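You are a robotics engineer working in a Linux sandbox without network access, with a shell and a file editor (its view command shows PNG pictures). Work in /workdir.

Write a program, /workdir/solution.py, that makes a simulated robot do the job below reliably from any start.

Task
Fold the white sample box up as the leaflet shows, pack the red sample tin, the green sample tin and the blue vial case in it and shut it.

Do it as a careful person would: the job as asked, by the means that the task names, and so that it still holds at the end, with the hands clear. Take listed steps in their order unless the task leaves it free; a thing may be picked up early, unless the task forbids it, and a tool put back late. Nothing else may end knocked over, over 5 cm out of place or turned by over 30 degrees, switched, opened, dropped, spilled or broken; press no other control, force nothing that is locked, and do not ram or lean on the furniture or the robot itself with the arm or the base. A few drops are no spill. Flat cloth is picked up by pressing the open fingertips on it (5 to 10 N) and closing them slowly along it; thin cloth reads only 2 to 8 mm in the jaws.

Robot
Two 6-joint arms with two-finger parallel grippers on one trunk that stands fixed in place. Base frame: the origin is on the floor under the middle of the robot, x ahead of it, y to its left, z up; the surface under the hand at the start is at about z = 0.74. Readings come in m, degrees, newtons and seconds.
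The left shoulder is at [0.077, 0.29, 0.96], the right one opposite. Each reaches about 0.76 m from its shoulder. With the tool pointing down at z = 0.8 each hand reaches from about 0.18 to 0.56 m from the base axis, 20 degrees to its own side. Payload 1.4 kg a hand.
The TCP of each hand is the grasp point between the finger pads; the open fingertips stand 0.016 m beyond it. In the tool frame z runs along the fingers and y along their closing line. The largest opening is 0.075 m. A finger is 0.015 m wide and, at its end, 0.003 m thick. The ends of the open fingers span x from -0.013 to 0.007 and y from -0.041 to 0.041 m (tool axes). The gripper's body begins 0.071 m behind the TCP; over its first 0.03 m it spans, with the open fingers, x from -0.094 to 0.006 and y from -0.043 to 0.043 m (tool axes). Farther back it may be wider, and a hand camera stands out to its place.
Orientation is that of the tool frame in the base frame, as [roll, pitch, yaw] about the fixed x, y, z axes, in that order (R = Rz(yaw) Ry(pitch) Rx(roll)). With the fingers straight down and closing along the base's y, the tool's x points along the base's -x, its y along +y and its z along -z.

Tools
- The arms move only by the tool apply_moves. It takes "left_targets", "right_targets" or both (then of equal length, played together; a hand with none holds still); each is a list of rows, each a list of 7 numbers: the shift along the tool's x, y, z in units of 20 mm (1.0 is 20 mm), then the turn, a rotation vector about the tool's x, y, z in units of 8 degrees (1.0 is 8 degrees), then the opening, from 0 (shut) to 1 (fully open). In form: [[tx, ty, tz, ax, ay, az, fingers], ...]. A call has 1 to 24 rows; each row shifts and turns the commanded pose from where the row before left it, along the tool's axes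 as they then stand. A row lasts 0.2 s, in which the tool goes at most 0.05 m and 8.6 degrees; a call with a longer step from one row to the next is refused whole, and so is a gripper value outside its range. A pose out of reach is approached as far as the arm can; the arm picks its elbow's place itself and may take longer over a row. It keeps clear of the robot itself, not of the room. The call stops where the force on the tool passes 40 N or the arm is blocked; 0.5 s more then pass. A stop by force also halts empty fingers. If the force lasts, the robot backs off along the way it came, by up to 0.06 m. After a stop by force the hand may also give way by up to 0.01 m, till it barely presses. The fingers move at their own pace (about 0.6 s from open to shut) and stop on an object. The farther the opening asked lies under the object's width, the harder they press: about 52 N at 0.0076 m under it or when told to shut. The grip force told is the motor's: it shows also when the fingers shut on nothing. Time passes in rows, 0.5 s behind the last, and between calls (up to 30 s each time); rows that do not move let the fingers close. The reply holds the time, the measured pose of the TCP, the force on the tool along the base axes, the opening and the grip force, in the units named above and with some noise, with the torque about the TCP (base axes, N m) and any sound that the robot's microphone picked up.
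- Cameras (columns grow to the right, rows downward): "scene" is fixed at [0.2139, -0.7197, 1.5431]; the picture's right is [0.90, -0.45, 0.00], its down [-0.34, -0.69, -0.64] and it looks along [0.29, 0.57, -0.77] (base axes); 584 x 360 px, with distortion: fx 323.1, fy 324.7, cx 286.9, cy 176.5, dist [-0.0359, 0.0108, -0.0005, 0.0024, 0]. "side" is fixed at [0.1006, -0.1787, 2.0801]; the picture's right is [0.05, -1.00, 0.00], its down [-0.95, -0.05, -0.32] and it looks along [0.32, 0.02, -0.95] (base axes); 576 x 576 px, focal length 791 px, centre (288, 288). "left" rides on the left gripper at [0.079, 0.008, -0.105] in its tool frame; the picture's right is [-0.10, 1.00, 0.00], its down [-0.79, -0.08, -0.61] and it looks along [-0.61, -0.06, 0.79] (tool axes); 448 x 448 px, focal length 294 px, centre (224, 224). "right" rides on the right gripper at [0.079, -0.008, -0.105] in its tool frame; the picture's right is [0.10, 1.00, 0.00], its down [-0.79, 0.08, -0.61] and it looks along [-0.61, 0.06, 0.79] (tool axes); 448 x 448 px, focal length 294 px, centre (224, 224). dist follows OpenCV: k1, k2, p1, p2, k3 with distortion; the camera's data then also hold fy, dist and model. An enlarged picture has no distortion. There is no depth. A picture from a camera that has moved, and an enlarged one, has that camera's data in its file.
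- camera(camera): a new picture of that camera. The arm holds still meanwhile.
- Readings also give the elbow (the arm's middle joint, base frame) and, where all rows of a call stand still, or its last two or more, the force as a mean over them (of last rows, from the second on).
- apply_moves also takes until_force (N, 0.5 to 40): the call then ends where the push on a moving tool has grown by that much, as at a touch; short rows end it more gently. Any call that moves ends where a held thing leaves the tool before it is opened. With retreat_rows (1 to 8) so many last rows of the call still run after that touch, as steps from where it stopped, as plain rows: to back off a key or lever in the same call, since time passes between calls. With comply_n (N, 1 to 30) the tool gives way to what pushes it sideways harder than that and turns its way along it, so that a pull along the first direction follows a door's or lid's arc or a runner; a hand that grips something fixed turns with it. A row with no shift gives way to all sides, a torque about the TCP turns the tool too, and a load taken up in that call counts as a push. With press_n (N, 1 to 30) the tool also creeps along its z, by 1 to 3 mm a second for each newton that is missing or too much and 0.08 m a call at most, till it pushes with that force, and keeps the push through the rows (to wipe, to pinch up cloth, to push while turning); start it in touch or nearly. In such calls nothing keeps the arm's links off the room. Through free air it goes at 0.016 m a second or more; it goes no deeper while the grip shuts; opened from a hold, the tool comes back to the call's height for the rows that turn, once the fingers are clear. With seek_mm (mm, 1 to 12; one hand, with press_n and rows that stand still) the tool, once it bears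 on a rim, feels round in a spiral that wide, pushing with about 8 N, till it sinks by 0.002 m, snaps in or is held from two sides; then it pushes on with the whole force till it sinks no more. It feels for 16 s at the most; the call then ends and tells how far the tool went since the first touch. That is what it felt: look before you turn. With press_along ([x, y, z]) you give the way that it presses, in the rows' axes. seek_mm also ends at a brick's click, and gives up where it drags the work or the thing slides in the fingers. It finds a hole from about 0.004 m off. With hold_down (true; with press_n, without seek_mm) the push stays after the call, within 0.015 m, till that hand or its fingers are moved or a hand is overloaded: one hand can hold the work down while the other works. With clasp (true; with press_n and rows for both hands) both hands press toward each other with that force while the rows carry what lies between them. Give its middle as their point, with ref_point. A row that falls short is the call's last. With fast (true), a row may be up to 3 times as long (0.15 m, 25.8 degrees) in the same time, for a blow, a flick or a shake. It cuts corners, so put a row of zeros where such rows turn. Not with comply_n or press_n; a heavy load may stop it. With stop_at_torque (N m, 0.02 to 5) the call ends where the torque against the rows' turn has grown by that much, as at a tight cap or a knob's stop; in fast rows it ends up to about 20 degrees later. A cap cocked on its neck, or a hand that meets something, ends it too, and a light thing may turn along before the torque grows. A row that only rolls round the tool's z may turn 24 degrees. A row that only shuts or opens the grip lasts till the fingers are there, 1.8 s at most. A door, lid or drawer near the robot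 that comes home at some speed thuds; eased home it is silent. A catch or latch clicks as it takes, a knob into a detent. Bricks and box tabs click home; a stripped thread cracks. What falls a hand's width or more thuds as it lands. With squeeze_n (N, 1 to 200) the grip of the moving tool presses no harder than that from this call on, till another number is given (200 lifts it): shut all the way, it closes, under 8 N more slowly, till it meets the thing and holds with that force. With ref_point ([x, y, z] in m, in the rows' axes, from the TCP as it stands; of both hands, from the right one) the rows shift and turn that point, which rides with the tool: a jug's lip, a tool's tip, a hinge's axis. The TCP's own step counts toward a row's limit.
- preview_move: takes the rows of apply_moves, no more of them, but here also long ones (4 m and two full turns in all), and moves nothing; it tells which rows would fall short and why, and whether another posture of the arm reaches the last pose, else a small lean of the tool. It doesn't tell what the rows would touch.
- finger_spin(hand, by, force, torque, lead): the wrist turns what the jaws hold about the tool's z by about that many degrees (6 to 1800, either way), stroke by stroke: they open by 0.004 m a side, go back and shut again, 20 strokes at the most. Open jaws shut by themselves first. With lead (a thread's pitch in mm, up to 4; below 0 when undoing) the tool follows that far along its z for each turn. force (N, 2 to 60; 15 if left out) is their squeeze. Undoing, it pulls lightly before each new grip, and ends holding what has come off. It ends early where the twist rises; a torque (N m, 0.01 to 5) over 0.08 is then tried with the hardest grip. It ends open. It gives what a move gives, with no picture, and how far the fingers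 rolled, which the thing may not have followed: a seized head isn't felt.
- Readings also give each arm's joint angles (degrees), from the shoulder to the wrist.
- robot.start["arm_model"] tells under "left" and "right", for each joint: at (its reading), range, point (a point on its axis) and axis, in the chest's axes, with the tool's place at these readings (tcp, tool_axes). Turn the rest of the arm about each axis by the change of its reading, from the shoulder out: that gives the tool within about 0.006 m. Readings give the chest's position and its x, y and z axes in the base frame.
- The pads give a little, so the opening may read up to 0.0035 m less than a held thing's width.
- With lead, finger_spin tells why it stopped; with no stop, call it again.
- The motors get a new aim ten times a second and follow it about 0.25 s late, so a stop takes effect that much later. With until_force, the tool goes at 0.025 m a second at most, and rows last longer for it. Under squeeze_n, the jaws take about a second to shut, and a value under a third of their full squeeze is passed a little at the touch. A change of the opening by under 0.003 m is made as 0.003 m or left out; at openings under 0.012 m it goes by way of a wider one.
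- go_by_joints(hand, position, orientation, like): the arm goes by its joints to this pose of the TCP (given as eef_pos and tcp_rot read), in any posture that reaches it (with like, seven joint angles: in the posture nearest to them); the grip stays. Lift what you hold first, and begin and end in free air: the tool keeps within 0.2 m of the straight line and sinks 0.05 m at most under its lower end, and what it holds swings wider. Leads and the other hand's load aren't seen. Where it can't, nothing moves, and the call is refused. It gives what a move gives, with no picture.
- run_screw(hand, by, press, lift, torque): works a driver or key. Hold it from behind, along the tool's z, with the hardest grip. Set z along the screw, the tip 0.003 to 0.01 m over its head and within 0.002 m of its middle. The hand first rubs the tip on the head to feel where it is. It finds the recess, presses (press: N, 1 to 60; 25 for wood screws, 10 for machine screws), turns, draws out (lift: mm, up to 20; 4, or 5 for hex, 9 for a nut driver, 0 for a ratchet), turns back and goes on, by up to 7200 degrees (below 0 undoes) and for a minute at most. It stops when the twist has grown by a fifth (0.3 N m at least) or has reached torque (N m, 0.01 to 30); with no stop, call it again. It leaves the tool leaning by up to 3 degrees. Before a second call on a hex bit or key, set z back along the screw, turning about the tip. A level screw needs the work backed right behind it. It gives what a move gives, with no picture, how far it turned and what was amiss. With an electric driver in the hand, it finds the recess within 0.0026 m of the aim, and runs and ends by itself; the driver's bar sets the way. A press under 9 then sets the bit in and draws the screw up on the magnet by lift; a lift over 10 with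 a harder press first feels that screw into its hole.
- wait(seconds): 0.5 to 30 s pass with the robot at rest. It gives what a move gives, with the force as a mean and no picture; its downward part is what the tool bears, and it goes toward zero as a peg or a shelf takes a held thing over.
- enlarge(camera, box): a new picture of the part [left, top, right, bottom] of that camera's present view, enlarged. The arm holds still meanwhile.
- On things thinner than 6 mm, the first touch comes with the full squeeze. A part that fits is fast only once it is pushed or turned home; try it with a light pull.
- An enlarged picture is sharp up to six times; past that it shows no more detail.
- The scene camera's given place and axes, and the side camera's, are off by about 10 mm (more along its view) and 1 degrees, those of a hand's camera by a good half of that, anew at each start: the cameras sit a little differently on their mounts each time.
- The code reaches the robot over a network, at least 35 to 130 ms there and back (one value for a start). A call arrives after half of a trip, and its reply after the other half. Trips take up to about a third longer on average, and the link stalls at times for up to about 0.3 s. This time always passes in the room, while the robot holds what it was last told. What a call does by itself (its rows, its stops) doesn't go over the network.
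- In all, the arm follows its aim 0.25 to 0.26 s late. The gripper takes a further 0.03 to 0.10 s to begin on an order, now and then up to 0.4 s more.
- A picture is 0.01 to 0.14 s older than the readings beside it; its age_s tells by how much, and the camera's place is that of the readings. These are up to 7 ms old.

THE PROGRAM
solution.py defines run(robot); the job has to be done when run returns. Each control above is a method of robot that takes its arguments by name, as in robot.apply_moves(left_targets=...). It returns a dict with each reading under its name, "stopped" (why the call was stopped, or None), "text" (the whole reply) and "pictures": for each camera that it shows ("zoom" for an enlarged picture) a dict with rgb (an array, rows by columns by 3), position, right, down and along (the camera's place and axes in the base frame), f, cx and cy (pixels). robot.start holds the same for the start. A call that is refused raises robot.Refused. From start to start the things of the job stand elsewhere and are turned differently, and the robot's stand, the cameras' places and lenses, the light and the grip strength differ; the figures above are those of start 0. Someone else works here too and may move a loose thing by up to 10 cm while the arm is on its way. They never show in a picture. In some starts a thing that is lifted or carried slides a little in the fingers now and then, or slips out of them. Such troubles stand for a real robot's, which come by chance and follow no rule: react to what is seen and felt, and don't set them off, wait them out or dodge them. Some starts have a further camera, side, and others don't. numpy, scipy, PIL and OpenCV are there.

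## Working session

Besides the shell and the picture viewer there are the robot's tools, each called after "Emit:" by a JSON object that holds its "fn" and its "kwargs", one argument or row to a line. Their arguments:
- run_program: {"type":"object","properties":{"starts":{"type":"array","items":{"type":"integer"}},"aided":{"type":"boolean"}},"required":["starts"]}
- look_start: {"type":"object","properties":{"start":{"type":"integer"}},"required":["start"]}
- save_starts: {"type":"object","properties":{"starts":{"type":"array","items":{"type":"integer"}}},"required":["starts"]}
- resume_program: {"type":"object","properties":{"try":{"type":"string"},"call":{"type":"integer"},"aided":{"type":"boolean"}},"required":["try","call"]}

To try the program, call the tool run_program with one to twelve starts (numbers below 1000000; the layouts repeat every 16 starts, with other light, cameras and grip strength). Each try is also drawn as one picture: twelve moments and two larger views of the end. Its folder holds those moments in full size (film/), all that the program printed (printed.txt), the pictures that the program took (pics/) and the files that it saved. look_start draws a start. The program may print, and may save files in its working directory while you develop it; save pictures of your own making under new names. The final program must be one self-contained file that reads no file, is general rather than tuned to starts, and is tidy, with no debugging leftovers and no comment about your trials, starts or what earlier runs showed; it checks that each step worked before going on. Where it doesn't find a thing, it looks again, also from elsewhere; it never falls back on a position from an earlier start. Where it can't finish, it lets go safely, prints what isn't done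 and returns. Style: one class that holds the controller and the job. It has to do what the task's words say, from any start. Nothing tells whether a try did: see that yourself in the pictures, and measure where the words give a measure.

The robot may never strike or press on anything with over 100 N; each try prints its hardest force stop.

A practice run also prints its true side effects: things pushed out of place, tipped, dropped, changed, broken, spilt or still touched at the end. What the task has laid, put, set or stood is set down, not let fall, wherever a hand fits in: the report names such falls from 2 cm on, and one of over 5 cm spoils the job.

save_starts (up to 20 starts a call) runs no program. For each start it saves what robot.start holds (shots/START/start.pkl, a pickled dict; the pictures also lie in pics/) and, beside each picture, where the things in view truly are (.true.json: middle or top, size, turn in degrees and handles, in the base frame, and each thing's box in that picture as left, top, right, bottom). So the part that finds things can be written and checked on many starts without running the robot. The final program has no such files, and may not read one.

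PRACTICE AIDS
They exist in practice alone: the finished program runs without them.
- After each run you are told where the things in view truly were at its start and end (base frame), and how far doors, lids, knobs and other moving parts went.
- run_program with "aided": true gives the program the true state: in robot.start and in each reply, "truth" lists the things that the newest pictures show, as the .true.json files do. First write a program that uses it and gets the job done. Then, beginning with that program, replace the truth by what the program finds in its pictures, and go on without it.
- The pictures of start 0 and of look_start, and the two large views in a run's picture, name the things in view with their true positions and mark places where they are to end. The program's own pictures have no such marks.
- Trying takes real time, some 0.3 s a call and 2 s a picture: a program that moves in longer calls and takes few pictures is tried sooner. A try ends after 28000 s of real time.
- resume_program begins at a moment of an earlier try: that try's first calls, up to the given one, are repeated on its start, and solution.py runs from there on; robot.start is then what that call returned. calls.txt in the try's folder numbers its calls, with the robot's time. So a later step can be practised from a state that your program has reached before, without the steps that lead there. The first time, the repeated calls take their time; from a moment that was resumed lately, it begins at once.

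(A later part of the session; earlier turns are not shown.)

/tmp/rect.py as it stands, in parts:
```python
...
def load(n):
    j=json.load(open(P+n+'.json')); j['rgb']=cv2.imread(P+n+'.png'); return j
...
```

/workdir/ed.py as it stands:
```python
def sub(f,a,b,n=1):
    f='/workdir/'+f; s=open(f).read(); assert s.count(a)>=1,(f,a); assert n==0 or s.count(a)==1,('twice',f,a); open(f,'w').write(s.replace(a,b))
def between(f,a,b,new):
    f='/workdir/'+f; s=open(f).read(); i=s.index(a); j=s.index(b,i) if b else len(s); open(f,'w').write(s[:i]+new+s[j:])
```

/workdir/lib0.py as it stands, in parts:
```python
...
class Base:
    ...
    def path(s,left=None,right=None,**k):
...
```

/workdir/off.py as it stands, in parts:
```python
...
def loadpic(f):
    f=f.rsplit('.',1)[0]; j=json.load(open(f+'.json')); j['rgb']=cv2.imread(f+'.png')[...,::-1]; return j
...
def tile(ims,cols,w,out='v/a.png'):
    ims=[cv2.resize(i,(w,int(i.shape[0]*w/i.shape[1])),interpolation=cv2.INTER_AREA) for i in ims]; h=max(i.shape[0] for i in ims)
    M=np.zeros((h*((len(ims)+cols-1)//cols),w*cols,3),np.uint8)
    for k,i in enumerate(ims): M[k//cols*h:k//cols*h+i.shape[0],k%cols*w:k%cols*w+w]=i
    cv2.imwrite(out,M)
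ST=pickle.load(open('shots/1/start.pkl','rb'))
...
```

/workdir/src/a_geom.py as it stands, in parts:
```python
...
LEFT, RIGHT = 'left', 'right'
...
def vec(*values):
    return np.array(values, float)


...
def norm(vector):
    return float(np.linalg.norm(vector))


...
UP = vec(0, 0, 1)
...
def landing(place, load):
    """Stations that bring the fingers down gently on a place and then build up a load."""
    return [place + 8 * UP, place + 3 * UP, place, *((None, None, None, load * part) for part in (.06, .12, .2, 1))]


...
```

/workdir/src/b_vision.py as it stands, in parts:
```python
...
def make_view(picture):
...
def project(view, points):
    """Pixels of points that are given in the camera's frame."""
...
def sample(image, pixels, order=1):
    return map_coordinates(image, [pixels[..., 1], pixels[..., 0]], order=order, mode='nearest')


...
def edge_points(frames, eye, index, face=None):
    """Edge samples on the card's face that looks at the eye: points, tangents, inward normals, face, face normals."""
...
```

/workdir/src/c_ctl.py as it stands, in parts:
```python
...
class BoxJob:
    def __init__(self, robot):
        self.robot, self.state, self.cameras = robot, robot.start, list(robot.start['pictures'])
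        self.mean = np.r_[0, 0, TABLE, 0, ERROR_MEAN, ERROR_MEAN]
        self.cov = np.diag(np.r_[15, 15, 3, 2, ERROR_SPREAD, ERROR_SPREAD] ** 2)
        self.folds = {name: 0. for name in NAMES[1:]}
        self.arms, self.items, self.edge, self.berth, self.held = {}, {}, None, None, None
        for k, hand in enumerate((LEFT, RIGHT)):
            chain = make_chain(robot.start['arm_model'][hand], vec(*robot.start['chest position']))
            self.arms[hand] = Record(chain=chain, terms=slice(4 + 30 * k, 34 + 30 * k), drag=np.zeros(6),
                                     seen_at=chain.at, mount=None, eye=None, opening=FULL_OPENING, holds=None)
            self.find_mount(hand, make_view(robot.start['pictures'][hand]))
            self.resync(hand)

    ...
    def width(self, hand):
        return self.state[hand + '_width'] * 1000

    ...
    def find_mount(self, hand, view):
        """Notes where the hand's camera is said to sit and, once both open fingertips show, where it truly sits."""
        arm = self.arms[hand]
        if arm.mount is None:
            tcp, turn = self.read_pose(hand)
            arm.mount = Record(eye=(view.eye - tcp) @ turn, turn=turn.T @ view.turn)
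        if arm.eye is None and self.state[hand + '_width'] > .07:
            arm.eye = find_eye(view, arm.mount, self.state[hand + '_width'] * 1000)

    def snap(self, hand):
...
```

```bash
cd /workdir && cat src/b_vision.py dry.py off.py ed.py lg.sh
```

```text
# ---------------------------------------------------------------- pictures

def make_view(picture):
    rgb = np.asarray(picture['rgb'])
    gray = cv2.GaussianBlur(rgb.astype(np.float32).mean(2), (0, 0), .7)
    white = np.percentile(gray, 96)
    dark = cv2.morphologyEx((gray < .33 * white).astype(np.uint8), cv2.MORPH_OPEN, np.ones((9, 9), np.uint8))
    return Record(rgb=rgb, gray=gray, white=white, dark=cv2.dilate(dark, np.ones((7, 7), np.uint8)),
                  size=vec(*gray.shape[::-1]), eye=np.array(picture['position']) * 1000,
                  turn=Rotation.from_matrix(np.array([picture[k] for k in ('right', 'down', 'along')]).T).as_matrix(),
                  focal=vec(picture['f'], picture.get('fy', picture['f'])),
                  centre=vec(picture['cx'], picture['cy']) - .5, dist=picture.get('dist'))


def project(view, points):
    """Pixels of points that are given in the camera's frame."""
    flat = points[..., :2] / np.maximum(points[..., 2:], 1)
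    if view.dist is not None:
        k1, k2, p1, p2, k3 = view.dist
        x, y = flat[..., 0], flat[..., 1]
        r = np.minimum(x * x + y * y, 2)
        scale = 1 + r * (k1 + r * (k2 + r * k3))
        flat = np.stack([x * scale + 2 * p1 * x * y + p2 * (r + 2 * x * x),
                         y * scale + p1 * (r + 2 * y * y) + 2 * p2 * x * y], -1)
    return flat * view.focal + view.centre


def sample(image, pixels, order=1):
    return map_coordinates(image, [pixels[..., 1], pixels[..., 0]], order=order, mode='nearest')


def find_eye(view, mount, opening):
    """The hand camera's true place in the tool's frame, from where it sees the open fingertips."""
    tips = vec((4.5, -opening / 2 - 2, 15), (4.5, opening / 2 + 2, 15))
    expected = project(view, (tips - mount.eye) @ mount.turn)
    across = (expected[1] - expected[0]) / norm(expected[1] - expected[0])
    down, grid, rays = vec(-across[1], across[0]), np.arange(-45, 45, .25), []
    for pixel in expected:
        patch = sample(view.rgb.astype(np.float32).mean(2),
                       pixel + grid[None, :, None] * across + grid[:, None, None] * down, 3)
        dark, light = np.percentile(patch[-80:], 8), np.median(patch[:200])
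        count, labels, stats, _ = cv2.connectedComponentsWithStats((patch < (dark + light) / 2).astype(np.uint8))
        fingers = [i for i in range(1, count) if stats[i, 1] > 0 and stats[i, 1] + stats[i, 3] == len(grid)]
        if not fingers or light < 2.2 * dark:
            return None
        finger = max(fingers, key=lambda i: stats[i, 4])
        top = stats[finger, 1]
        column = np.nonzero(labels[top:top + 4] == finger)[1].mean()
        ray = mount.turn @ np.r_[(pixel + (grid[0] + column / 4) * across + grid[top] * down - view.centre) / view.focal, 1]
        rays.append(np.eye(3) - np.outer(ray, ray) / (ray @ ray))
    eye = np.linalg.solve(sum(rays), sum(ray @ tip for ray, tip in zip(rays, tips)))
    return eye if norm(rays[0] @ (eye - tips[0])) < .9 and norm(eye - mount.eye) < 24 else None


def edge_points(frames, eye, index, face=None):
    """Edge samples on the card's face that looks at the eye: points, tangents, inward normals, face, face normals."""
    samples = SAMPLES[index]
    panel = samples[:, 0].astype(int)
    turns, shifts = (np.array([frames[name][i] for name in NAMES])[panel] for i in (0, 1))
    points, tangents, inward = (turns[..., 0] * samples[:, i, None] + turns[..., 1] * samples[:, i + 1, None]
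                                for i in (1, 3, 5))
    normals = turns[..., 2]
    points = points + shifts + CARD / 2 * normals
    if face is None:
        face = np.sign(((eye - points) * normals).sum(1))
    return points + CARD / 2 * face[:, None] * normals, tangents, inward, face, normals


def hidden(frames, eye, points, owner):
    covered = np.zeros(len(points), bool)
    for k, name in enumerate(NAMES):
        turn, shift = frames[name]
        origin, local = (eye - shift) @ turn - (0, 0, CARD / 2), (points - shift) @ turn - (0, 0, CARD / 2)
        behind = np.flatnonzero((local[:, 2] * origin[2] < 0) & (owner != k))
        local = local[behind]
        crossing = local + (origin - local) * (local[:, 2] / (local[:, 2] - origin[2]))[:, None]
        covered[behind[inside(HULLS[name], crossing[:, :2])]] = True
    return covered


def match_edges(view, folds, turn, eye, reach):
    """Finds the picture's edge beside each edge sample that a camera (turn, eye in the box's frame) should see."""
    frames = panel_frames(folds)
    index = np.flatnonzero(np.array([folds.get(name, 90) > 55 for name in NAMES])[SAMPLES[:, 7].astype(int)])
    points, tangents, inward, face, normals = edge_points(frames, eye, index)
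    local, rays = (points - eye) @ turn, eye - points
    pixels = project(view, local)
    shown = ((local[:, 2] > 30) & (pixels > 3).all(1) & (pixels < view.size - 4).all(1)
             & (np.abs((rays * normals).sum(1)) > .12 * np.linalg.norm(rays, axis=1)))
    shown &= (SAMPLES[index, 7] == 0) | (face < 0)
    shown[shown] = ~hidden(frames, eye, points[shown], SAMPLES[index[shown], 0])
    raised = np.abs(normals[shown, 2:]) < .8     # such a panel may be in the shade, and darker than what lies behind it
    index, tangents, inward, face, pixels, local = (a[shown] for a in (index, tangents, inward, face, pixels, local))
    along = project(view, local + tangents @ turn) - pixels
    along /= np.linalg.norm(along, axis=1)[:, None] + 1e-9
    outward = along[:, ::-1] * (1, -1)
    outward *= -np.sign(((project(view, local + inward @ turn) - pixels) * outward).sum(1))[:, None]
    steps = np.arange(-reach - 3, reach + 3.1)
    line = pixels[:, None] + steps[:, None] * outward[:, None]
    profile = sum(sample(view.gray, line + side * along[:, None]) for side in (-1.5, 0, 1.5)) / 3 / view.white
    fall = profile[:, :-2] - profile[:, 2:]
    fall = np.maximum(fall, -.5 * fall * raised)
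    middle, line, steps = fall[:, 2:-2], line[:, 3:-3], steps[3:-3]
    peaks = ((middle >= fall[:, 1:-3]) & (middle > fall[:, 3:-1]) & (middle > .05) & (profile[:, :-6] > .45 - .17 * raised)
             & (sample(view.dark, line, 0) == 0) & (line > 2).all(2) & (line < view.size - 3).all(2))
    score = np.where(peaks, np.minimum(middle, .15) * np.exp(-.7 * (steps / reach) ** 2), 0)
    rows, best = np.arange(len(index)), score.argmax(1)
    before, peak, after = (fall[rows, best + i] for i in (1, 2, 3))
    offset = steps[best] + np.clip(.5 * (before - after) / np.minimum(before - 2 * peak + after, -1e-6), -.5, .5)
    hit = score[rows, best] > 0
    return Record(index=index[hit], face=face[hit], normal=outward[hit], pixels=(pixels + offset[:, None] * outward)[hit],
                  shown=index[(sample(view.dark, pixels, 0) == 0) & (profile[:, reach] > .33)], expected=pixels)


def fit_edges(view, model, reaches, x):
    """Fits model(x) = (folds, camera turn, eye) to a picture; x has a standard normal prior."""
    size = len(x)
    for reach in reaches:
        folds, turn, eye = model(x)
        found = match_edges(view, folds, turn, eye, reach)

        def misfit(at):
            folds, turn, eye = model(at)
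            points = edge_points(panel_frames(folds), eye, found.index, found.face)[0]
            return ((project(view, (points - eye) @ turn) - found.pixels) * found.normal).sum(1)

        error, step = misfit(x), np.zeros(size)
        jacobian = np.array([(misfit(x + nudge * 1e-3) - error) * 1e3 for nudge in np.eye(size)]).T
        for scale in np.geomspace(reach, max(reach / 5, .7), 6):
            weight = 1 / (1 + ((error + jacobian @ step) / scale) ** 2) ** 2 / max(1.5, reach / 2) ** 2
            information = jacobian.T @ (jacobian * weight[:, None]) + np.eye(size)
            step = -np.linalg.solve(information, jacobian.T @ (weight * error) + x)
        x = x + step
    fitting = found.index[np.abs(error + jacobian @ step) < 1.2]
    missing = np.setdiff1d(found.shown, fitting)
    return Record(x=x, cov=np.linalg.inv(information), fitting=fitting, missing=missing, found=found, folds=model(x)[0],
                  score=len(fitting) - .25 * len(missing) - 1.5 * x @ x)


def support(fit, name):
    """How many of a panel's edge samples a fit found in the picture, and how many it missed."""
    return tuple(int((SAMPLES[index, 0] == NAMES.index(name)).sum()) for index in (fit.fitting, fit.missing))


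def own_shape(view, eye, turn, opening):
    """Where a hand's camera (eye and turn in the tool's frame) sees its own fingers, generously."""
    points = [(5, side * (opening / 2 + out), z) for side, out, z in ((1, 6, 20), (1, 36, -45), (-1, 36, -45), (-1, 6, 20))]
    outline = project(view, (np.array(points) - eye) @ turn)
    mask = cv2.fillConvexPoly(np.zeros_like(view.dark), outline.astype(np.int32), 1)
    mask[int(outline[:, 1].max()) - 15:] = 1
    return mask


# ---------------------------------------------------------------- the bench and the items

TABLE = 740.
CELL = 4.
BENCH_X, BENCH_Y = np.arange(100, 800, CELL), np.arange(-780, 440, CELL)
RIM = np.array([(24.5 * cos(angle), 24.5 * sin(angle)) for angle in range(0, 360, 15)])
CASE = np.array(mirrored([(36, -21), (37.5, -19.5), (37.5, 19.5), (36, 21)]))
# Each item's colour channel, outline, width in the jaws, lowest coloured height, and its spot in the box.
ITEMS = {'red sample tin': Record(channel=0, outline=RIM, width=49, foot=12, spot=(-30, 27)),
         'green sample tin': Record(channel=1, outline=RIM, width=49, foot=12, spot=(-30, -34)),
         'blue vial case': Record(channel=2, outline=CASE, width=42, foot=1, spot=(34, 8))}
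ITEM_HEIGHT = 21.


def flat(points, height=0.):
    return np.c_[points, np.full(len(points), height)]


def plan_view(view):
    """The picture's colours laid out on the table's plane (rows along x, columns along y), and where it shows that."""
    points = np.stack([*np.meshgrid(BENCH_X, BENCH_Y, indexing='ij'), np.full((len(BENCH_X), len(BENCH_Y)), TABLE)], -1)
    local = (points - view.eye) @ view.turn
    pixels = project(view, local)
    shown = (local[..., 2] > 50) & (pixels > 0).all(2) & (pixels < view.size - 1).all(2)
    return cv2.remap(cv2.GaussianBlur(view.rgb.astype(np.float32), (0, 0), .7), pixels.astype(np.float32), None, 1), shown


def find_blank(view):
    """The flat blank's x, y and yaw in the base frame, and how much of its outline shows there."""
    colours, shown = plan_view(view)
    shade = np.log(colours.mean(2) + 8)
    slopes = np.dstack([cv2.Sobel(shade, -1, 0, 1, ksize=5), cv2.Sobel(shade, -1, 1, 0, ksize=5)]) / 48
    slopes *= (cv2.erode(shown.astype(np.uint8), np.ones((7, 7))) / np.hypot(np.linalg.norm(slopes, axis=2), .12))[..., None]
    points = SAMPLES[SAMPLES[:, 7] == 0]
    outer = ~np.any([inside(hull, points[:, 1:3] - 8 * points[:, 5:7]) for hull in HULLS.values()], 0)
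    best, half = (0, None), 88
    padded = cv2.copyMakeBorder(slopes.astype(np.float32), half, half, half, half, cv2.BORDER_CONSTANT)
    for yaw in np.arange(-60, 60.1, 1.5):
        turn, pattern = rz(yaw)[:2, :2], np.zeros((2 * half + 1, 2 * half + 1, 2), np.float32)
        np.add.at(pattern, tuple(np.round(points[outer, 1:3] @ turn.T / CELL + half).astype(int).T), points[outer, 5:7] @ turn.T)
        _, score, _, (column, row) = cv2.minMaxLoc(cv2.matchTemplate(padded, pattern, cv2.TM_CCORR) / outer.sum())
        best = max(best, (score, (BENCH_X[row], BENCH_Y[column], yaw)), key=lambda entry: entry[0])
    return best


def find_table_edge(view, blank):
    """How far the table's near edge lies before the blank's middle: the first long step in colour along y."""
    colours, shown = plan_view(view)
    shade = np.log(colours + 8)
    offsets = np.stack(np.meshgrid(BENCH_X[1:-1] - blank[0], BENCH_Y - blank[1], indexing='ij'), -1)
    across, along = np.moveaxis(offsets @ rz(blank[2])[:2, :2], 2, 0)
    usable = shown[2:] & shown[:-2] & (offsets[..., 0] < -60) & ((np.abs(across) > 150) | (np.abs(along + 70) > 270))
    steps, rows = usable & (np.abs(shade[2:] - shade[:-2]).mean(2) > .12), np.arange(len(usable))[:, None]
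    lines = [np.clip(rows + np.round(tilt * offsets[..., 1] / CELL).astype(int), 0, rows[-1]) for tilt in np.linspace(-.04, .04, 9)]
    shares = np.max([np.take_along_axis(steps, line, 0).sum(1) for line in lines], 0) / np.maximum(usable.sum(1), 150)
    return blank[0] - BENCH_X[np.flatnonzero(shares >= .55 * shares.max())[-1]]


def find_item(view, name, turn, eye):
    """An item's place, yaw and misfit (mm) in a frame whose z = 0 it lies on; turn and eye are the camera's there."""
    item, colours = ITEMS[name], cv2.GaussianBlur(view.rgb.astype(np.float32), (0, 0), .8)
    own = colours[..., item.channel]
    mask = ((own - np.delete(colours, item.channel, 2).max(2)) / (own + 25) > .17).astype(np.uint8)
    corners = np.vstack([flat(item.outline, item.foot), flat(item.outline, ITEM_HEIGHT)])
    ways, best = RIM / 24.5, None

    def outline(x):
        return project(view, (corners @ rz(x[3]).T + x[:3] - eye) @ turn)

    for contour in cv2.findContours(cv2.morphologyEx(mask, cv2.MORPH_OPEN, np.ones((2, 2)), anchor=(0, 0)) & mask,
                                    cv2.RETR_EXTERNAL, cv2.CHAIN_APPROX_NONE)[0]:
        hull = cv2.convexHull(contour)[:, 0].astype(np.float32)
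        ray = turn @ np.r_[((hull.min(0) + hull.max(0)) / 2 - view.centre) / view.focal, 1]
        depth = (ITEM_HEIGHT * .75 - eye[2]) / min(ray[2], -1e-3)
        start, scale = np.r_[(eye + ray * depth)[:2], 0, 0], depth / view.focal[0]
        share = cv2.contourArea(hull) / max(cv2.contourArea(cv2.convexHull(outline(start).astype(np.float32))), 1)
        if not (.3 < share < 2.5 and depth < 1800 and len(contour) > 14):
            continue
        reach = (hull @ ways.T).max(0) + .3
        for yaw in (0,) if item.outline is RIM else (0, 60, 120):
            fit = least_squares(lambda x: np.r_[((outline(x) @ ways.T).max(0) - reach) * scale, x[2] / 2.5, (x[3] - yaw) / 100],
                                start + (0, 0, 0, yaw), max_nfev=25)
            misfit = norm(fit.fun) / np.sqrt(len(ways))
            if best is None or misfit < best.misfit:
                best = Record(place=fit.x[:3] if misfit < 3 else start[:3], yaw=fit.x[3], misfit=misfit)
    return best
"dry run of the whole job with perfect kinematics: least joint margin, wrist distance and wrist x for each step"
exec(open('/workdir/off.py').read())
EDGE={0:312,2:312,7:312,8:312,1:262,3:262,4:262,5:262,11:262,14:262}
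class Dry(BoxJob):
    def __init__(s,n):
        st=pickle.load(open(f'shots/{n}/start.pkl','rb')); BoxJob.__init__(s,Record(start=st,Refused=KeyError)); s.n=n; s.T={}
        for f in glob.glob(f'shots/{n}/pics/*.true.json'):
            j=json.load(open(f)); j=j if isinstance(j,list) else j.get('things',j)
            for t in j: s.T.setdefault(t['name'],t)
        s.true={k:Record(place=vec(*s.T[k]['centre'][:2],0)*1000,yaw=s.T[k]['yaw'],misfit=0) for k in ITEMS}; s.edge=EDGE.get(n%16,212); s.reset()
    def find_mount(s,h,v): BoxJob.find_mount(s,h,v); s.arms[h].eye=s.arms[h].mount.eye
    def reset(s): s.low=(99,); s.gap=999; s.wx=999; s.rows=0; s.notes=''
    def call(s,c,**k):
        s.rows+=len(k.get('left_targets',k.get('right_targets',[])))+3+k.get('seconds',0)*5
        return {'stopped':None,'text':'click click'}
    def read_joints(s,h): return getattr(s.arms[h],'q',s.arms[h].chain.at)
    def read_pose(s,h): return forward(s.arms[h].chain,s.read_joints(h))[:2]
    def width(s,h): return ITEMS[s.held].width if s.held and h==LEFT else 46
    def has(s,n): return True
    def grip(s,h): return 20
    def trace(s,h,t):
        if str(t).startswith('bite') and ' 54 0' not in t: s.notes+=' '+t
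    def fixed_views(s): return []
    def command_for(s,arm,place,turn,load):
        s.at=(place.round(),arm.q.round()); r=BoxJob.command_for(s,arm,place,turn,load); q=arm.q; c=arm.chain
        m=np.r_[np.minimum(q-c.range[0],c.range[1]-q),(q[2]-25)/2]; h='L' if arm is s.arms[LEFT] else 'R'
        if m.min()<s.low[0]: s.low=(m.min(),h+str(m.argmin()),place.round())
        W=[forward(a.chain,a.q)[3][4] for a in s.arms.values()]; s.gap=min(s.gap,norm(W[0]-W[1])); s.wx=min(s.wx,forward(c,q)[3][4][0])
        return r
    def look(s,h,loose=None,guesses=({},)):
        s.folds.update(guesses[0])
        for k in loose or {}:
            if 'ear' in k and s.folds[k]>60: s.folds[k]=max(s.folds[k],90)
        return Record(good=True,view=None)
    def see_items(s):
        for k in ITEMS: s.items.setdefault(k,s.true[k])
        return dict(s.items)
    def set_down(s,place,turn):
        n=s.held; r=BoxJob.set_down(s,place,turn); s.items[n].yaw=np.degrees(np.arctan2(-turn[1,0],-turn[0,0]))+s.mean[3]; s.notes+=f' put {s.items[n].place[:2].round()}'; return r
    def draw_near(s,n,p):
        a=s.items[n].place[:2]; t=s.touch_for(n)[1]; BoxJob.draw_near(s,n,p); s.notes+=f' draw {a}->{s.items[n].place[:2].round()} lean {np.degrees(np.arccos(-t[2,2])):.0f}'
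    def survey(s):
        b=s.T['white sample box']; pose=(b['centre'][0]*1000,b['centre'][1]*1000,b['yaw']%360-180)
        s.fixed_views=lambda:[None]; globals()['find_blank']=lambda v:(1,pose); globals()['find_table_edge']=lambda v,p:p[0]-s.edge
        return BoxJob.survey(s)
find_item=lambda *a:None
for n in map(int,sys.argv[2:]):
    s=Dry(n); tot=0; print('== layout',n,LAY[n][:2]*1000,np.degrees(LAY[n][2]).round(),'edge',s.edge)
    for what,step,*a in s.steps():
        s.reset()
        try: ok=step(*a); ok=ok or step(*a)
        except Mishap as m: ok=f'{m} {s.at} {s.mean[:4]}'
        tot+=s.rows*.2
        if what.startswith(('slide','draw')): s.notes+=f' {a[0].round()}'
        if s.rows and (ok is not True and ok is not np.True_ or s.low[0]<float(sys.argv[1]) or s.gap<105 or s.wx<215 or 'bite' in s.notes): print(f'  {what[:34]:34s} {ok} low {s.low[0]:.0f} {s.low[1:]} gap {s.gap:.0f} wx {s.wx:.0f} {s.rows*.2:.0f}s{s.notes}'.replace('array',''))
    print('  total',round(tot))
import os,sys,glob,pickle,json
os.chdir('/workdir')
exec(''.join(open(_f).read() for _f in sorted(glob.glob('src/[a-h]_*.py'))))
np.set_printoptions(precision=1,suppress=True,linewidth=200)
def loadpic(f):
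    f=f.rsplit('.',1)[0]; j=json.load(open(f+'.json')); j['rgb']=cv2.imread(f+'.png')[...,::-1]; return j
LAY=np.load('layouts.npy')
def tile(ims,cols,w,out='v/a.png'):
    ims=[cv2.resize(i,(w,int(i.shape[0]*w/i.shape[1])),interpolation=cv2.INTER_AREA) for i in ims]; h=max(i.shape[0] for i in ims)
    M=np.zeros((h*((len(ims)+cols-1)//cols),w*cols,3),np.uint8)
    for k,i in enumerate(ims): M[k//cols*h:k//cols*h+i.shape[0],k%cols*w:k%cols*w+w]=i
    cv2.imwrite(out,M)
ST=pickle.load(open('shots/1/start.pkl','rb'))
CH={h:make_chain(ST['arm_model'][h],vec(*ST['chest position'])) for h in (LEFT,RIGHT)}
def reach(h,box,p,T,q=None):
    "joint angles and the least margin to a limit (deg); box=(x,y,yaw)"
    B=rz(box[2]); P=vec(box[0],box[1],740)+B@p; T=B@T; c=CH[h]
    q,m=inverse(c,P-T@TIP,T,c.at if q is None else q,30)
    if m>1 or q[2]<2: return q,-99
    return q,min((q-c.range[0]).min(),(c.range[1]-q).min(),(q[2]-25)/2)
exec(open('src/x_dbg.py').read())
def offline(run, mark, pic, call=None):
    "a Dbg whose camera gives that picture"
    s=Dbg.__new__(Dbg); s.__dict__.update(pickle.load(open(f'runs/{run}/mark_{mark}.pkl','rb')))
    P=loadpic(f'runs/{run}/pics/{pic}'); h=pic.split('_')[1]; a=s.arms[h]; v=make_view(P); T=v.turn@a.mount.turn.T; tcp=v.eye-T@a.mount.eye
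    q=inverse(a.chain,tcp,T,a.q,5)[0]; q7=np.zeros(7); q7[JOINTS]=q
    s.state={h+'_eef_pos':tcp/1000,h+'_tcp_rot':Rotation.from_matrix(T).as_euler('xyz',degrees=True),h+'_joint angles':q7,h+'_width':a.opening/1000}
    s.call=lambda c,**k:{'pictures':{h:P}}
    return s,h
def picfor(run,n):
    "the picture file that camera call n gave"
    c=[int(l.split()[0]) for l in open(f'runs/{run}/calls.txt') if l.split()[-1] in('camera','enlarge')]
    f=sorted(os.path.basename(x) for x in glob.glob(f'runs/{run}/pics/*.png') if not os.path.basename(x).startswith('000'))
    return f[c.index(n)-len(c)]
def sub(f,a,b,n=1):
    f='/workdir/'+f; s=open(f).read(); assert s.count(a)>=1,(f,a); assert n==0 or s.count(a)==1,('twice',f,a); open(f,'w').write(s.replace(a,b))
def between(f,a,b,new):
    f='/workdir/'+f; s=open(f).read(); i=s.index(a); j=s.index(b,i) if b else len(s); open(f,'w').write(s[:i]+new+s[j:])
#!/bin/bash
# lg.sh run from to : compact log lines
awk -v a=$2 -v b=$3 '/^MARK/{if($4>=a&&$4<=b)print; next} {n=($1=="=="||$1=="MSG")?$2:$1; if(n+0>=a&&n+0<=b)print}' runs/$1/dbg.txt | grep -v "stops so far" | sed 's/  */ /g; s/\[ /[/g; s/ | d.*//' | cut -c1-${4:-190}
```

```bash
cd /workdir
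python3 - <<'E'
exec(open('off.py').read())
fs=sorted(glob.glob('runs/070_start9/pics/*_left.png')); print([os.path.basename(f) for f in fs])
tile([cv2.imread(f) for f in fs[:4]],2,448)
E
grep -h "held thing\|left the tool" runs/*/dbg.txt | cut -c1-220 | sort | uniq -c | head
```

```text
['000_left.png', '012_left.png', '029_left.png', '046_left.png', '063_left.png']
      1    MSG 275 stopped in row 3 (left hand): the held thing left the tool; the commanded pose is now the measured one
      1 == 275 t=541 MISHAP a move was cut short (stopped in row 3 (left hand): the held thing left the tool; the commanded pose is now the measured one) fs=88 inner=122 nbe=92 top=48 | d [ 1.4 -0.4 -2.4 -0.3] t0
```

View /workdir/v/a.png

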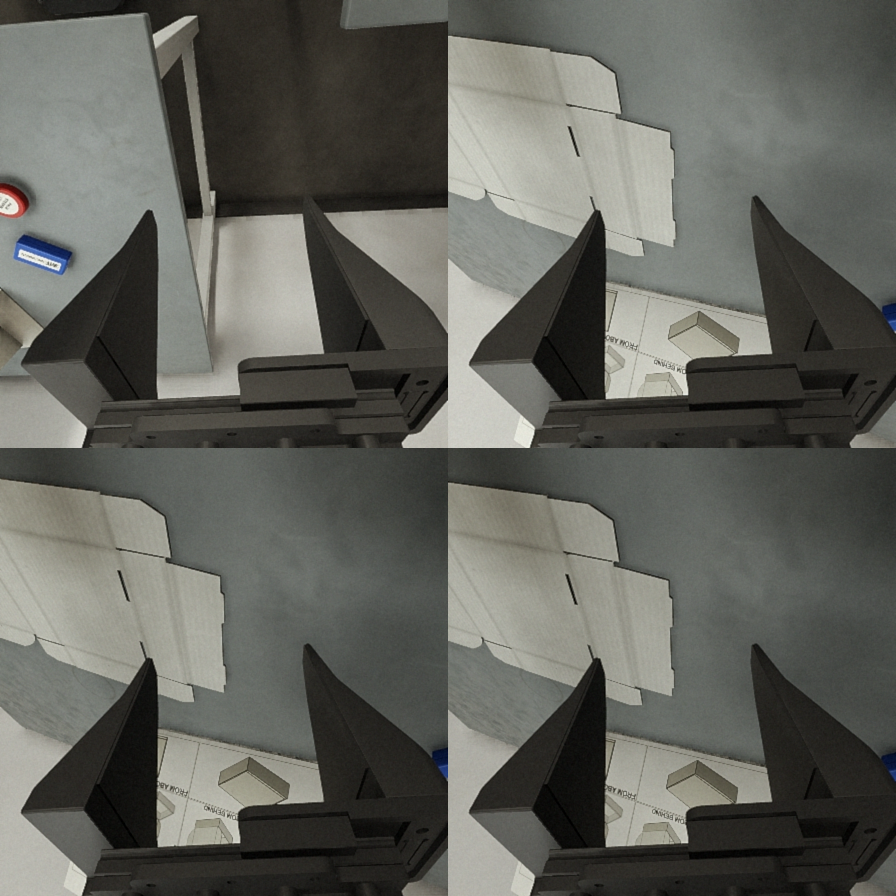

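```bash
cd /workdir && cat > v/t1.py <<'E'
exec(open('off.py').read())
def find_tip(view, mount, opening, side):
    tips = vec((4.5, -opening / 2 - 2, 15), (4.5, opening / 2 + 2, 15))
    expected = project(view, (tips - mount.eye) @ mount.turn)
    across = (expected[1] - expected[0]) / norm(expected[1] - expected[0])
    down, grid = vec(-across[1], across[0]), np.arange(-45, 45, .25)
    pixel=expected[side]
    patch = sample(view.rgb.astype(np.float32).mean(2), pixel + grid[None, :, None] * across + grid[:, None, None] * down, 3)
    dark, light = np.percentile(patch[-80:], 8), np.median(patch[:200])
    count, labels, stats, _ = cv2.connectedComponentsWithStats((patch < (dark + light) / 2).astype(np.uint8))
    fingers = [i for i in range(1, count) if stats[i, 1] > 0 and stats[i, 1] + stats[i, 3] == len(grid)]
    if not fingers: return None
    finger = max(fingers, key=lambda i: stats[i, 4])
    top = stats[finger, 1]
    column = np.nonzero(labels[top:top + 4] == finger)[1].mean()
    w=[(labels[min(top+4*d,359)]==finger).sum()/4 for d in (3,8,14,20)]
    return np.r_[pixel + (grid[0] + column / 4) * across + grid[top] * down, light/dark, w]
out={}
for r in sorted(glob.glob('runs/0[67]*_start*')):
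    fs=sorted(glob.glob(r+'/pics/*_left.png')+glob.glob(r+'/pics/*_right.png'))
    if len(fs)<8: continue
    for h in (LEFT,RIGHT):
        m=Record(eye=vec(79,8 if h==LEFT else -8,-105),turn=None)
        P=ST['pictures'][h]; v=make_view(P); T=Rotation.from_euler('xyz',ST[h+'_tcp_rot'],degrees=True).as_matrix(); m.turn=T.T@v.turn
        for side in (0,1):
            R=[find_tip(make_view(loadpic(f)),m,75,side) for f in fs if f.endswith(h+'.png')][:16]
            out[r,h,side]=R
pickle.dump(out,open('v/tips.pkl','wb'))
E
time python3 v/t1.py; python3 - <<'E'
import pickle,numpy as np
np.set_printoptions(precision=1,suppress=True,linewidth=200)
o=pickle.load(open('/workdir/v/tips.pkl','rb'))
for k in o:
    if 'start9' in k[0] or '070_start13' in k[0]:
        print(k)
        for r in o[k][:6]: print('   ',r)
E
```

```text
('runs/070_start13', 'left', 0)
    [125.5 204.1   2.3   8.2  14.   20.8  27. ]
    [125.6 203.8   8.7   8.8  14.2  22.   28. ]
    [125.6 203.6   5.9   8.8  14.5  21.   27.2]
    [117.6 204.    6.2  11.2  20.8  31.2  37.2]
    [125.6 203.6   6.1   8.8  14.5  21.5  27.5]
    [125.6 203.6   5.8   8.8  14.5  21.5  27.5]
('runs/070_start13', 'left', 1)
    [302.8 229.7   1.1   0.2   0.2   0.2   0.2]
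    [283.2 188.4   4.    6.8   9.   13.5  17.5]
    [283.2 188.6   3.2   7.5  11.   15.   18.8]
    [283.2 188.4   2.8   7.   10.8  15.   18.8]
    [283.2 188.4   3.8   7.2  10.8  14.8  18.8]
    [283.2 188.4   2.6   7.5  11.   15.   19. ]
('runs/070_start13', 'right', 0)
    [136.2 171.3   7.4   8.   12.8  18.5  23.5]
    [136.3 171.3   5.5   8.2  13.   18.   23.8]
    [136.1 171.1   4.8   7.8  12.8  18.2  23.5]
    [136.1 171.3   5.2   8.2  12.8  18.2  23.8]
    [136.2 171.3   4.7   8.2  13.   18.5  23.5]
    [136.1 171.1   5.2   7.8  12.5  18.   23.5]
('runs/070_start13', 'right', 1)
    [302.1 186.2   7.2   8.   13.2  19.8  25.8]
    [302.1 186.2   7.5   8.2  13.5  19.5  25.8]
    [302.1 186.2   6.4   8.2  13.8  20.   26. ]
    [302.2 186.2   5.9   8.2  13.5  19.8  25.8]
    [302.1 186.2   6.2   8.2  13.5  20.   26. ]
    [302.1 185.9   5.5   8.2  13.5  20.   26. ]
('runs/070_start9', 'left', 0)
    [148.  209.3   4.4   8.   13.   19.   24. ]
    [142.5 196.2   7.9   1.5   2.    3.5  11. ]
    [140.4 193.3   9.1   2.    2.    1.8   8.2]
    [140.3 196.9   9.5   2.    2.    7.2  11.5]
    [140.8 196.8   9.    2.    1.8   7.   11.5]
('runs/070_start9', 'left', 1)
    [309.  212.6   1.1   2.    5.    8.2   9. ]
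    [307.1 194.9   2.8   7.8  12.5  17.   21.5]
    [307.1 195.    2.9   8.2  12.5  17.   21.8]
    [307.  195.    3.1   8.2  12.5  16.8  21.8]
    [307.  195.    2.9   8.2  12.5  16.8  21.8]
('runs/070_start9', 'right', 0)
    [156.3 196.4  10.1   7.2  11.   15.   19. ]
    [156.3 196.1   3.5   7.5  11.2  15.2  19. ]
    [156.4 196.1   3.5   7.5  11.   15.2  19. ]
    [156.3 196.1   3.6   7.5  11.   15.2  19. ]
    [156.4 196.1   3.7   7.5  11.   15.2  19.2]
('runs/070_start9', 'right', 1)
    [318.1 209.6   3.5   8.8  14.2  21.   27. ]
    [318.  209.8   5.    8.8  14.   21.   26.8]
    [318.  209.8   5.    8.8  14.   21.   26.5]
    [317.9 209.8   5.    8.5  14.   21.   26.5]
    [317.9 209.8   5.1   8.8  14.   21.   26.5]
real	0m46.185s
user	0m41.533s
sys	0m4.432s
```

```bash
cd /workdir && python3 - <<'E'
exec(open('ed.py').read())
between('src/b_vision.py','def find_eye(','def edge_points(','''def find_tip(view, mount, opening, side):
    """An open fingertip and the way in which the hand's camera sees it, in the tool's frame; None unless it stands out."""
    tip = vec(4.5, side * (opening / 2 + 2), 15)
    pixel, beside = project(view, (vec(tip, tip + (0, 20, 0)) - mount.eye) @ mount.turn)
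    across = (beside - pixel) / norm(beside - pixel)
    down, grid = vec(-across[1], across[0]), np.arange(-45, 45, .25)
    patch = sample(view.rgb.astype(np.float32).mean(2), pixel + grid[None, :, None] * across + grid[:, None, None] * down, 3)
    dark, light = np.percentile(patch[-80:], 8), np.median(patch[:200])
    count, labels, stats, _ = cv2.connectedComponentsWithStats((patch < (dark + light) / 2).astype(np.uint8))
    fingers = [i for i in range(1, count) if 0 < stats[i, 1] < len(grid) - 56 and stats[i, 1] + stats[i, 3] == len(grid)]
    if not fingers or light < 1.8 * dark:
        return None
    finger = max(fingers, key=lambda i: stats[i, 4])
    top = stats[finger, 1]
    widths = (labels[[top + 12, top + 32, top + 56]] == finger).sum(1) / 4
    if not ((5.5, 8.5, 12.5) < widths).all() or not (widths < (10.5, 16.5, 24.5)).all():
        return None
    column = np.nonzero(labels[top:top + 4] == finger)[1].mean()
    ray = mount.turn @ np.r_[(pixel + (grid[0] + column / 4) * across + grid[top] * down - view.centre) / view.focal, 1]
    return tip, ray / norm(ray)


def find_eye(sightings, mount):
    """The hand camera's true place in the tool's frame, where the rays to both fingertips meet."""
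    planes = [(tip, np.eye(3) - np.outer(ray, ray)) for tip, ray in sightings]
    eye = np.linalg.solve(sum(plane for _, plane in planes), sum(plane @ tip for tip, plane in planes))
    return eye if norm(planes[0][1] @ (eye - planes[0][0])) < .9 and norm(eye - mount.eye) < 24 else None


''')
sub('src/c_ctl.py','''        if arm.eye is None and self.state[hand + '_width'] > .07:
            arm.eye = find_eye(view, arm.mount, self.state[hand + '_width'] * 1000)
''','''        if arm.eye is None and self.width(hand) > 70:
            arm.tips = [find_tip(view, arm.mount, self.width(hand), side) or known for side, known in zip((-1, 1), arm.tips)]
            arm.eye = find_eye(arm.tips, arm.mount) if all(arm.tips) else None
''')
sub('src/c_ctl.py',"mount=None, eye=None, opening","mount=None, tips=[None, None], eye=None, opening")
sub('src/a_geom.py',"    return [place + 8 * UP, place + 3 * UP, place, *((None, None, None, load * part) for part in (.06, .12, .2, 1))]",
"    return [*(place + height * UP for height in (14, 10, 7, 5, 3, 1.5, 0)),\n            *((None, None, None, load * part) for part in (.04, .08, .13, .2, .35, 1))]")
E
cat > v/t2.py <<'E'
exec(open('off.py').read())
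for n in range(32):
    st=pickle.load(open(f'shots/{n}/start.pkl','rb')); s=BoxJob(Record(start=st))
    print(n,*[(h[0],[t is not None for t in a.tips],None if a.eye is None else (a.eye-a.mount.eye).round(1)) for h,a in s.arms.items()])
E
python3 v/t2.py | sed 's/array//g; s/True/T/g; s/False/F/g'
```

```text
0 ('l', [T, T], ([-3.3,  1.3,  0.2])) ('r', [T, T], ([ 1.2, -5.3, -3.7]))
1 ('l', [T, T], ([ 4.6, -1.9, -8.5])) ('r', [T, F], None)
2 ('l', [T, F], None) ('r', [T, T], ([-2. , -3.3, -1.7]))
3 ('l', [T, T], ([ 1.9, -3.2, -2.1])) ('r', [T, T], ([ 5.8,  3.2, -3.3]))
4 ('l', [T, T], ([-0.1,  2.3, -0.9])) ('r', [T, T], ([-5.3,  3.1,  6.1]))
5 ('l', [F, F], None) ('r', [T, T], ([  5.7,  -0.2, -12.5]))
6 ('l', [T, F], None) ('r', [T, T], ([ 1.9, -6.3, -5.3]))
7 ('l', [T, T], ([ 4.9, -3.5, -3.6])) ('r', [T, T], ([-5.8,  0.7,  3.7]))
8 ('l', [F, T], None) ('r', [F, T], None)
9 ('l', [T, F], None) ('r', [T, T], ([ 3.6, -7.6,  1.2]))
10 ('l', [T, T], ([-9. , -7.3,  5.1])) ('r', [T, T], ([ 1.8, -4. ,  2.4]))
11 ('l', [T, T], ([ 4. , -2.5,  2.7])) ('r', [T, T], ([-5.6,  1. , -1. ]))
12 ('l', [T, F], None) ('r', [T, T], ([-9.8,  2.3,  3.5]))
13 ('l', [T, F], None) ('r', [T, T], ([-6.1,  2.2, -3.7]))
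14 ('l', [T, T], ([ 3.6,  1. , -6.6])) ('r', [T, T], ([1.8, 0.2, 1.5]))
15 ('l', [T, T], ([-1.2, -4.1,  3.1])) ('r', [T, T], ([ 3.9, -0.8, -7.1]))
16 ('l', [T, T], ([-0.2,  4.6, -8. ])) ('r', [T, T], ([-4.7,  3.5, -0.8]))Traceback (most recent call last):
  File "/workdir/v/t2.py", line 3, in <module>
    st=pickle.load(open(f'shots/{n}/start.pkl','rb')); s=BoxJob(Record(start=st))
                   ~~~~^^^^^^^^^^^^^^^^^^^^^^^^^^^^^
FileNotFoundError: [Errno 2] No such file or directory: 'shots/17/start.pkl'
```

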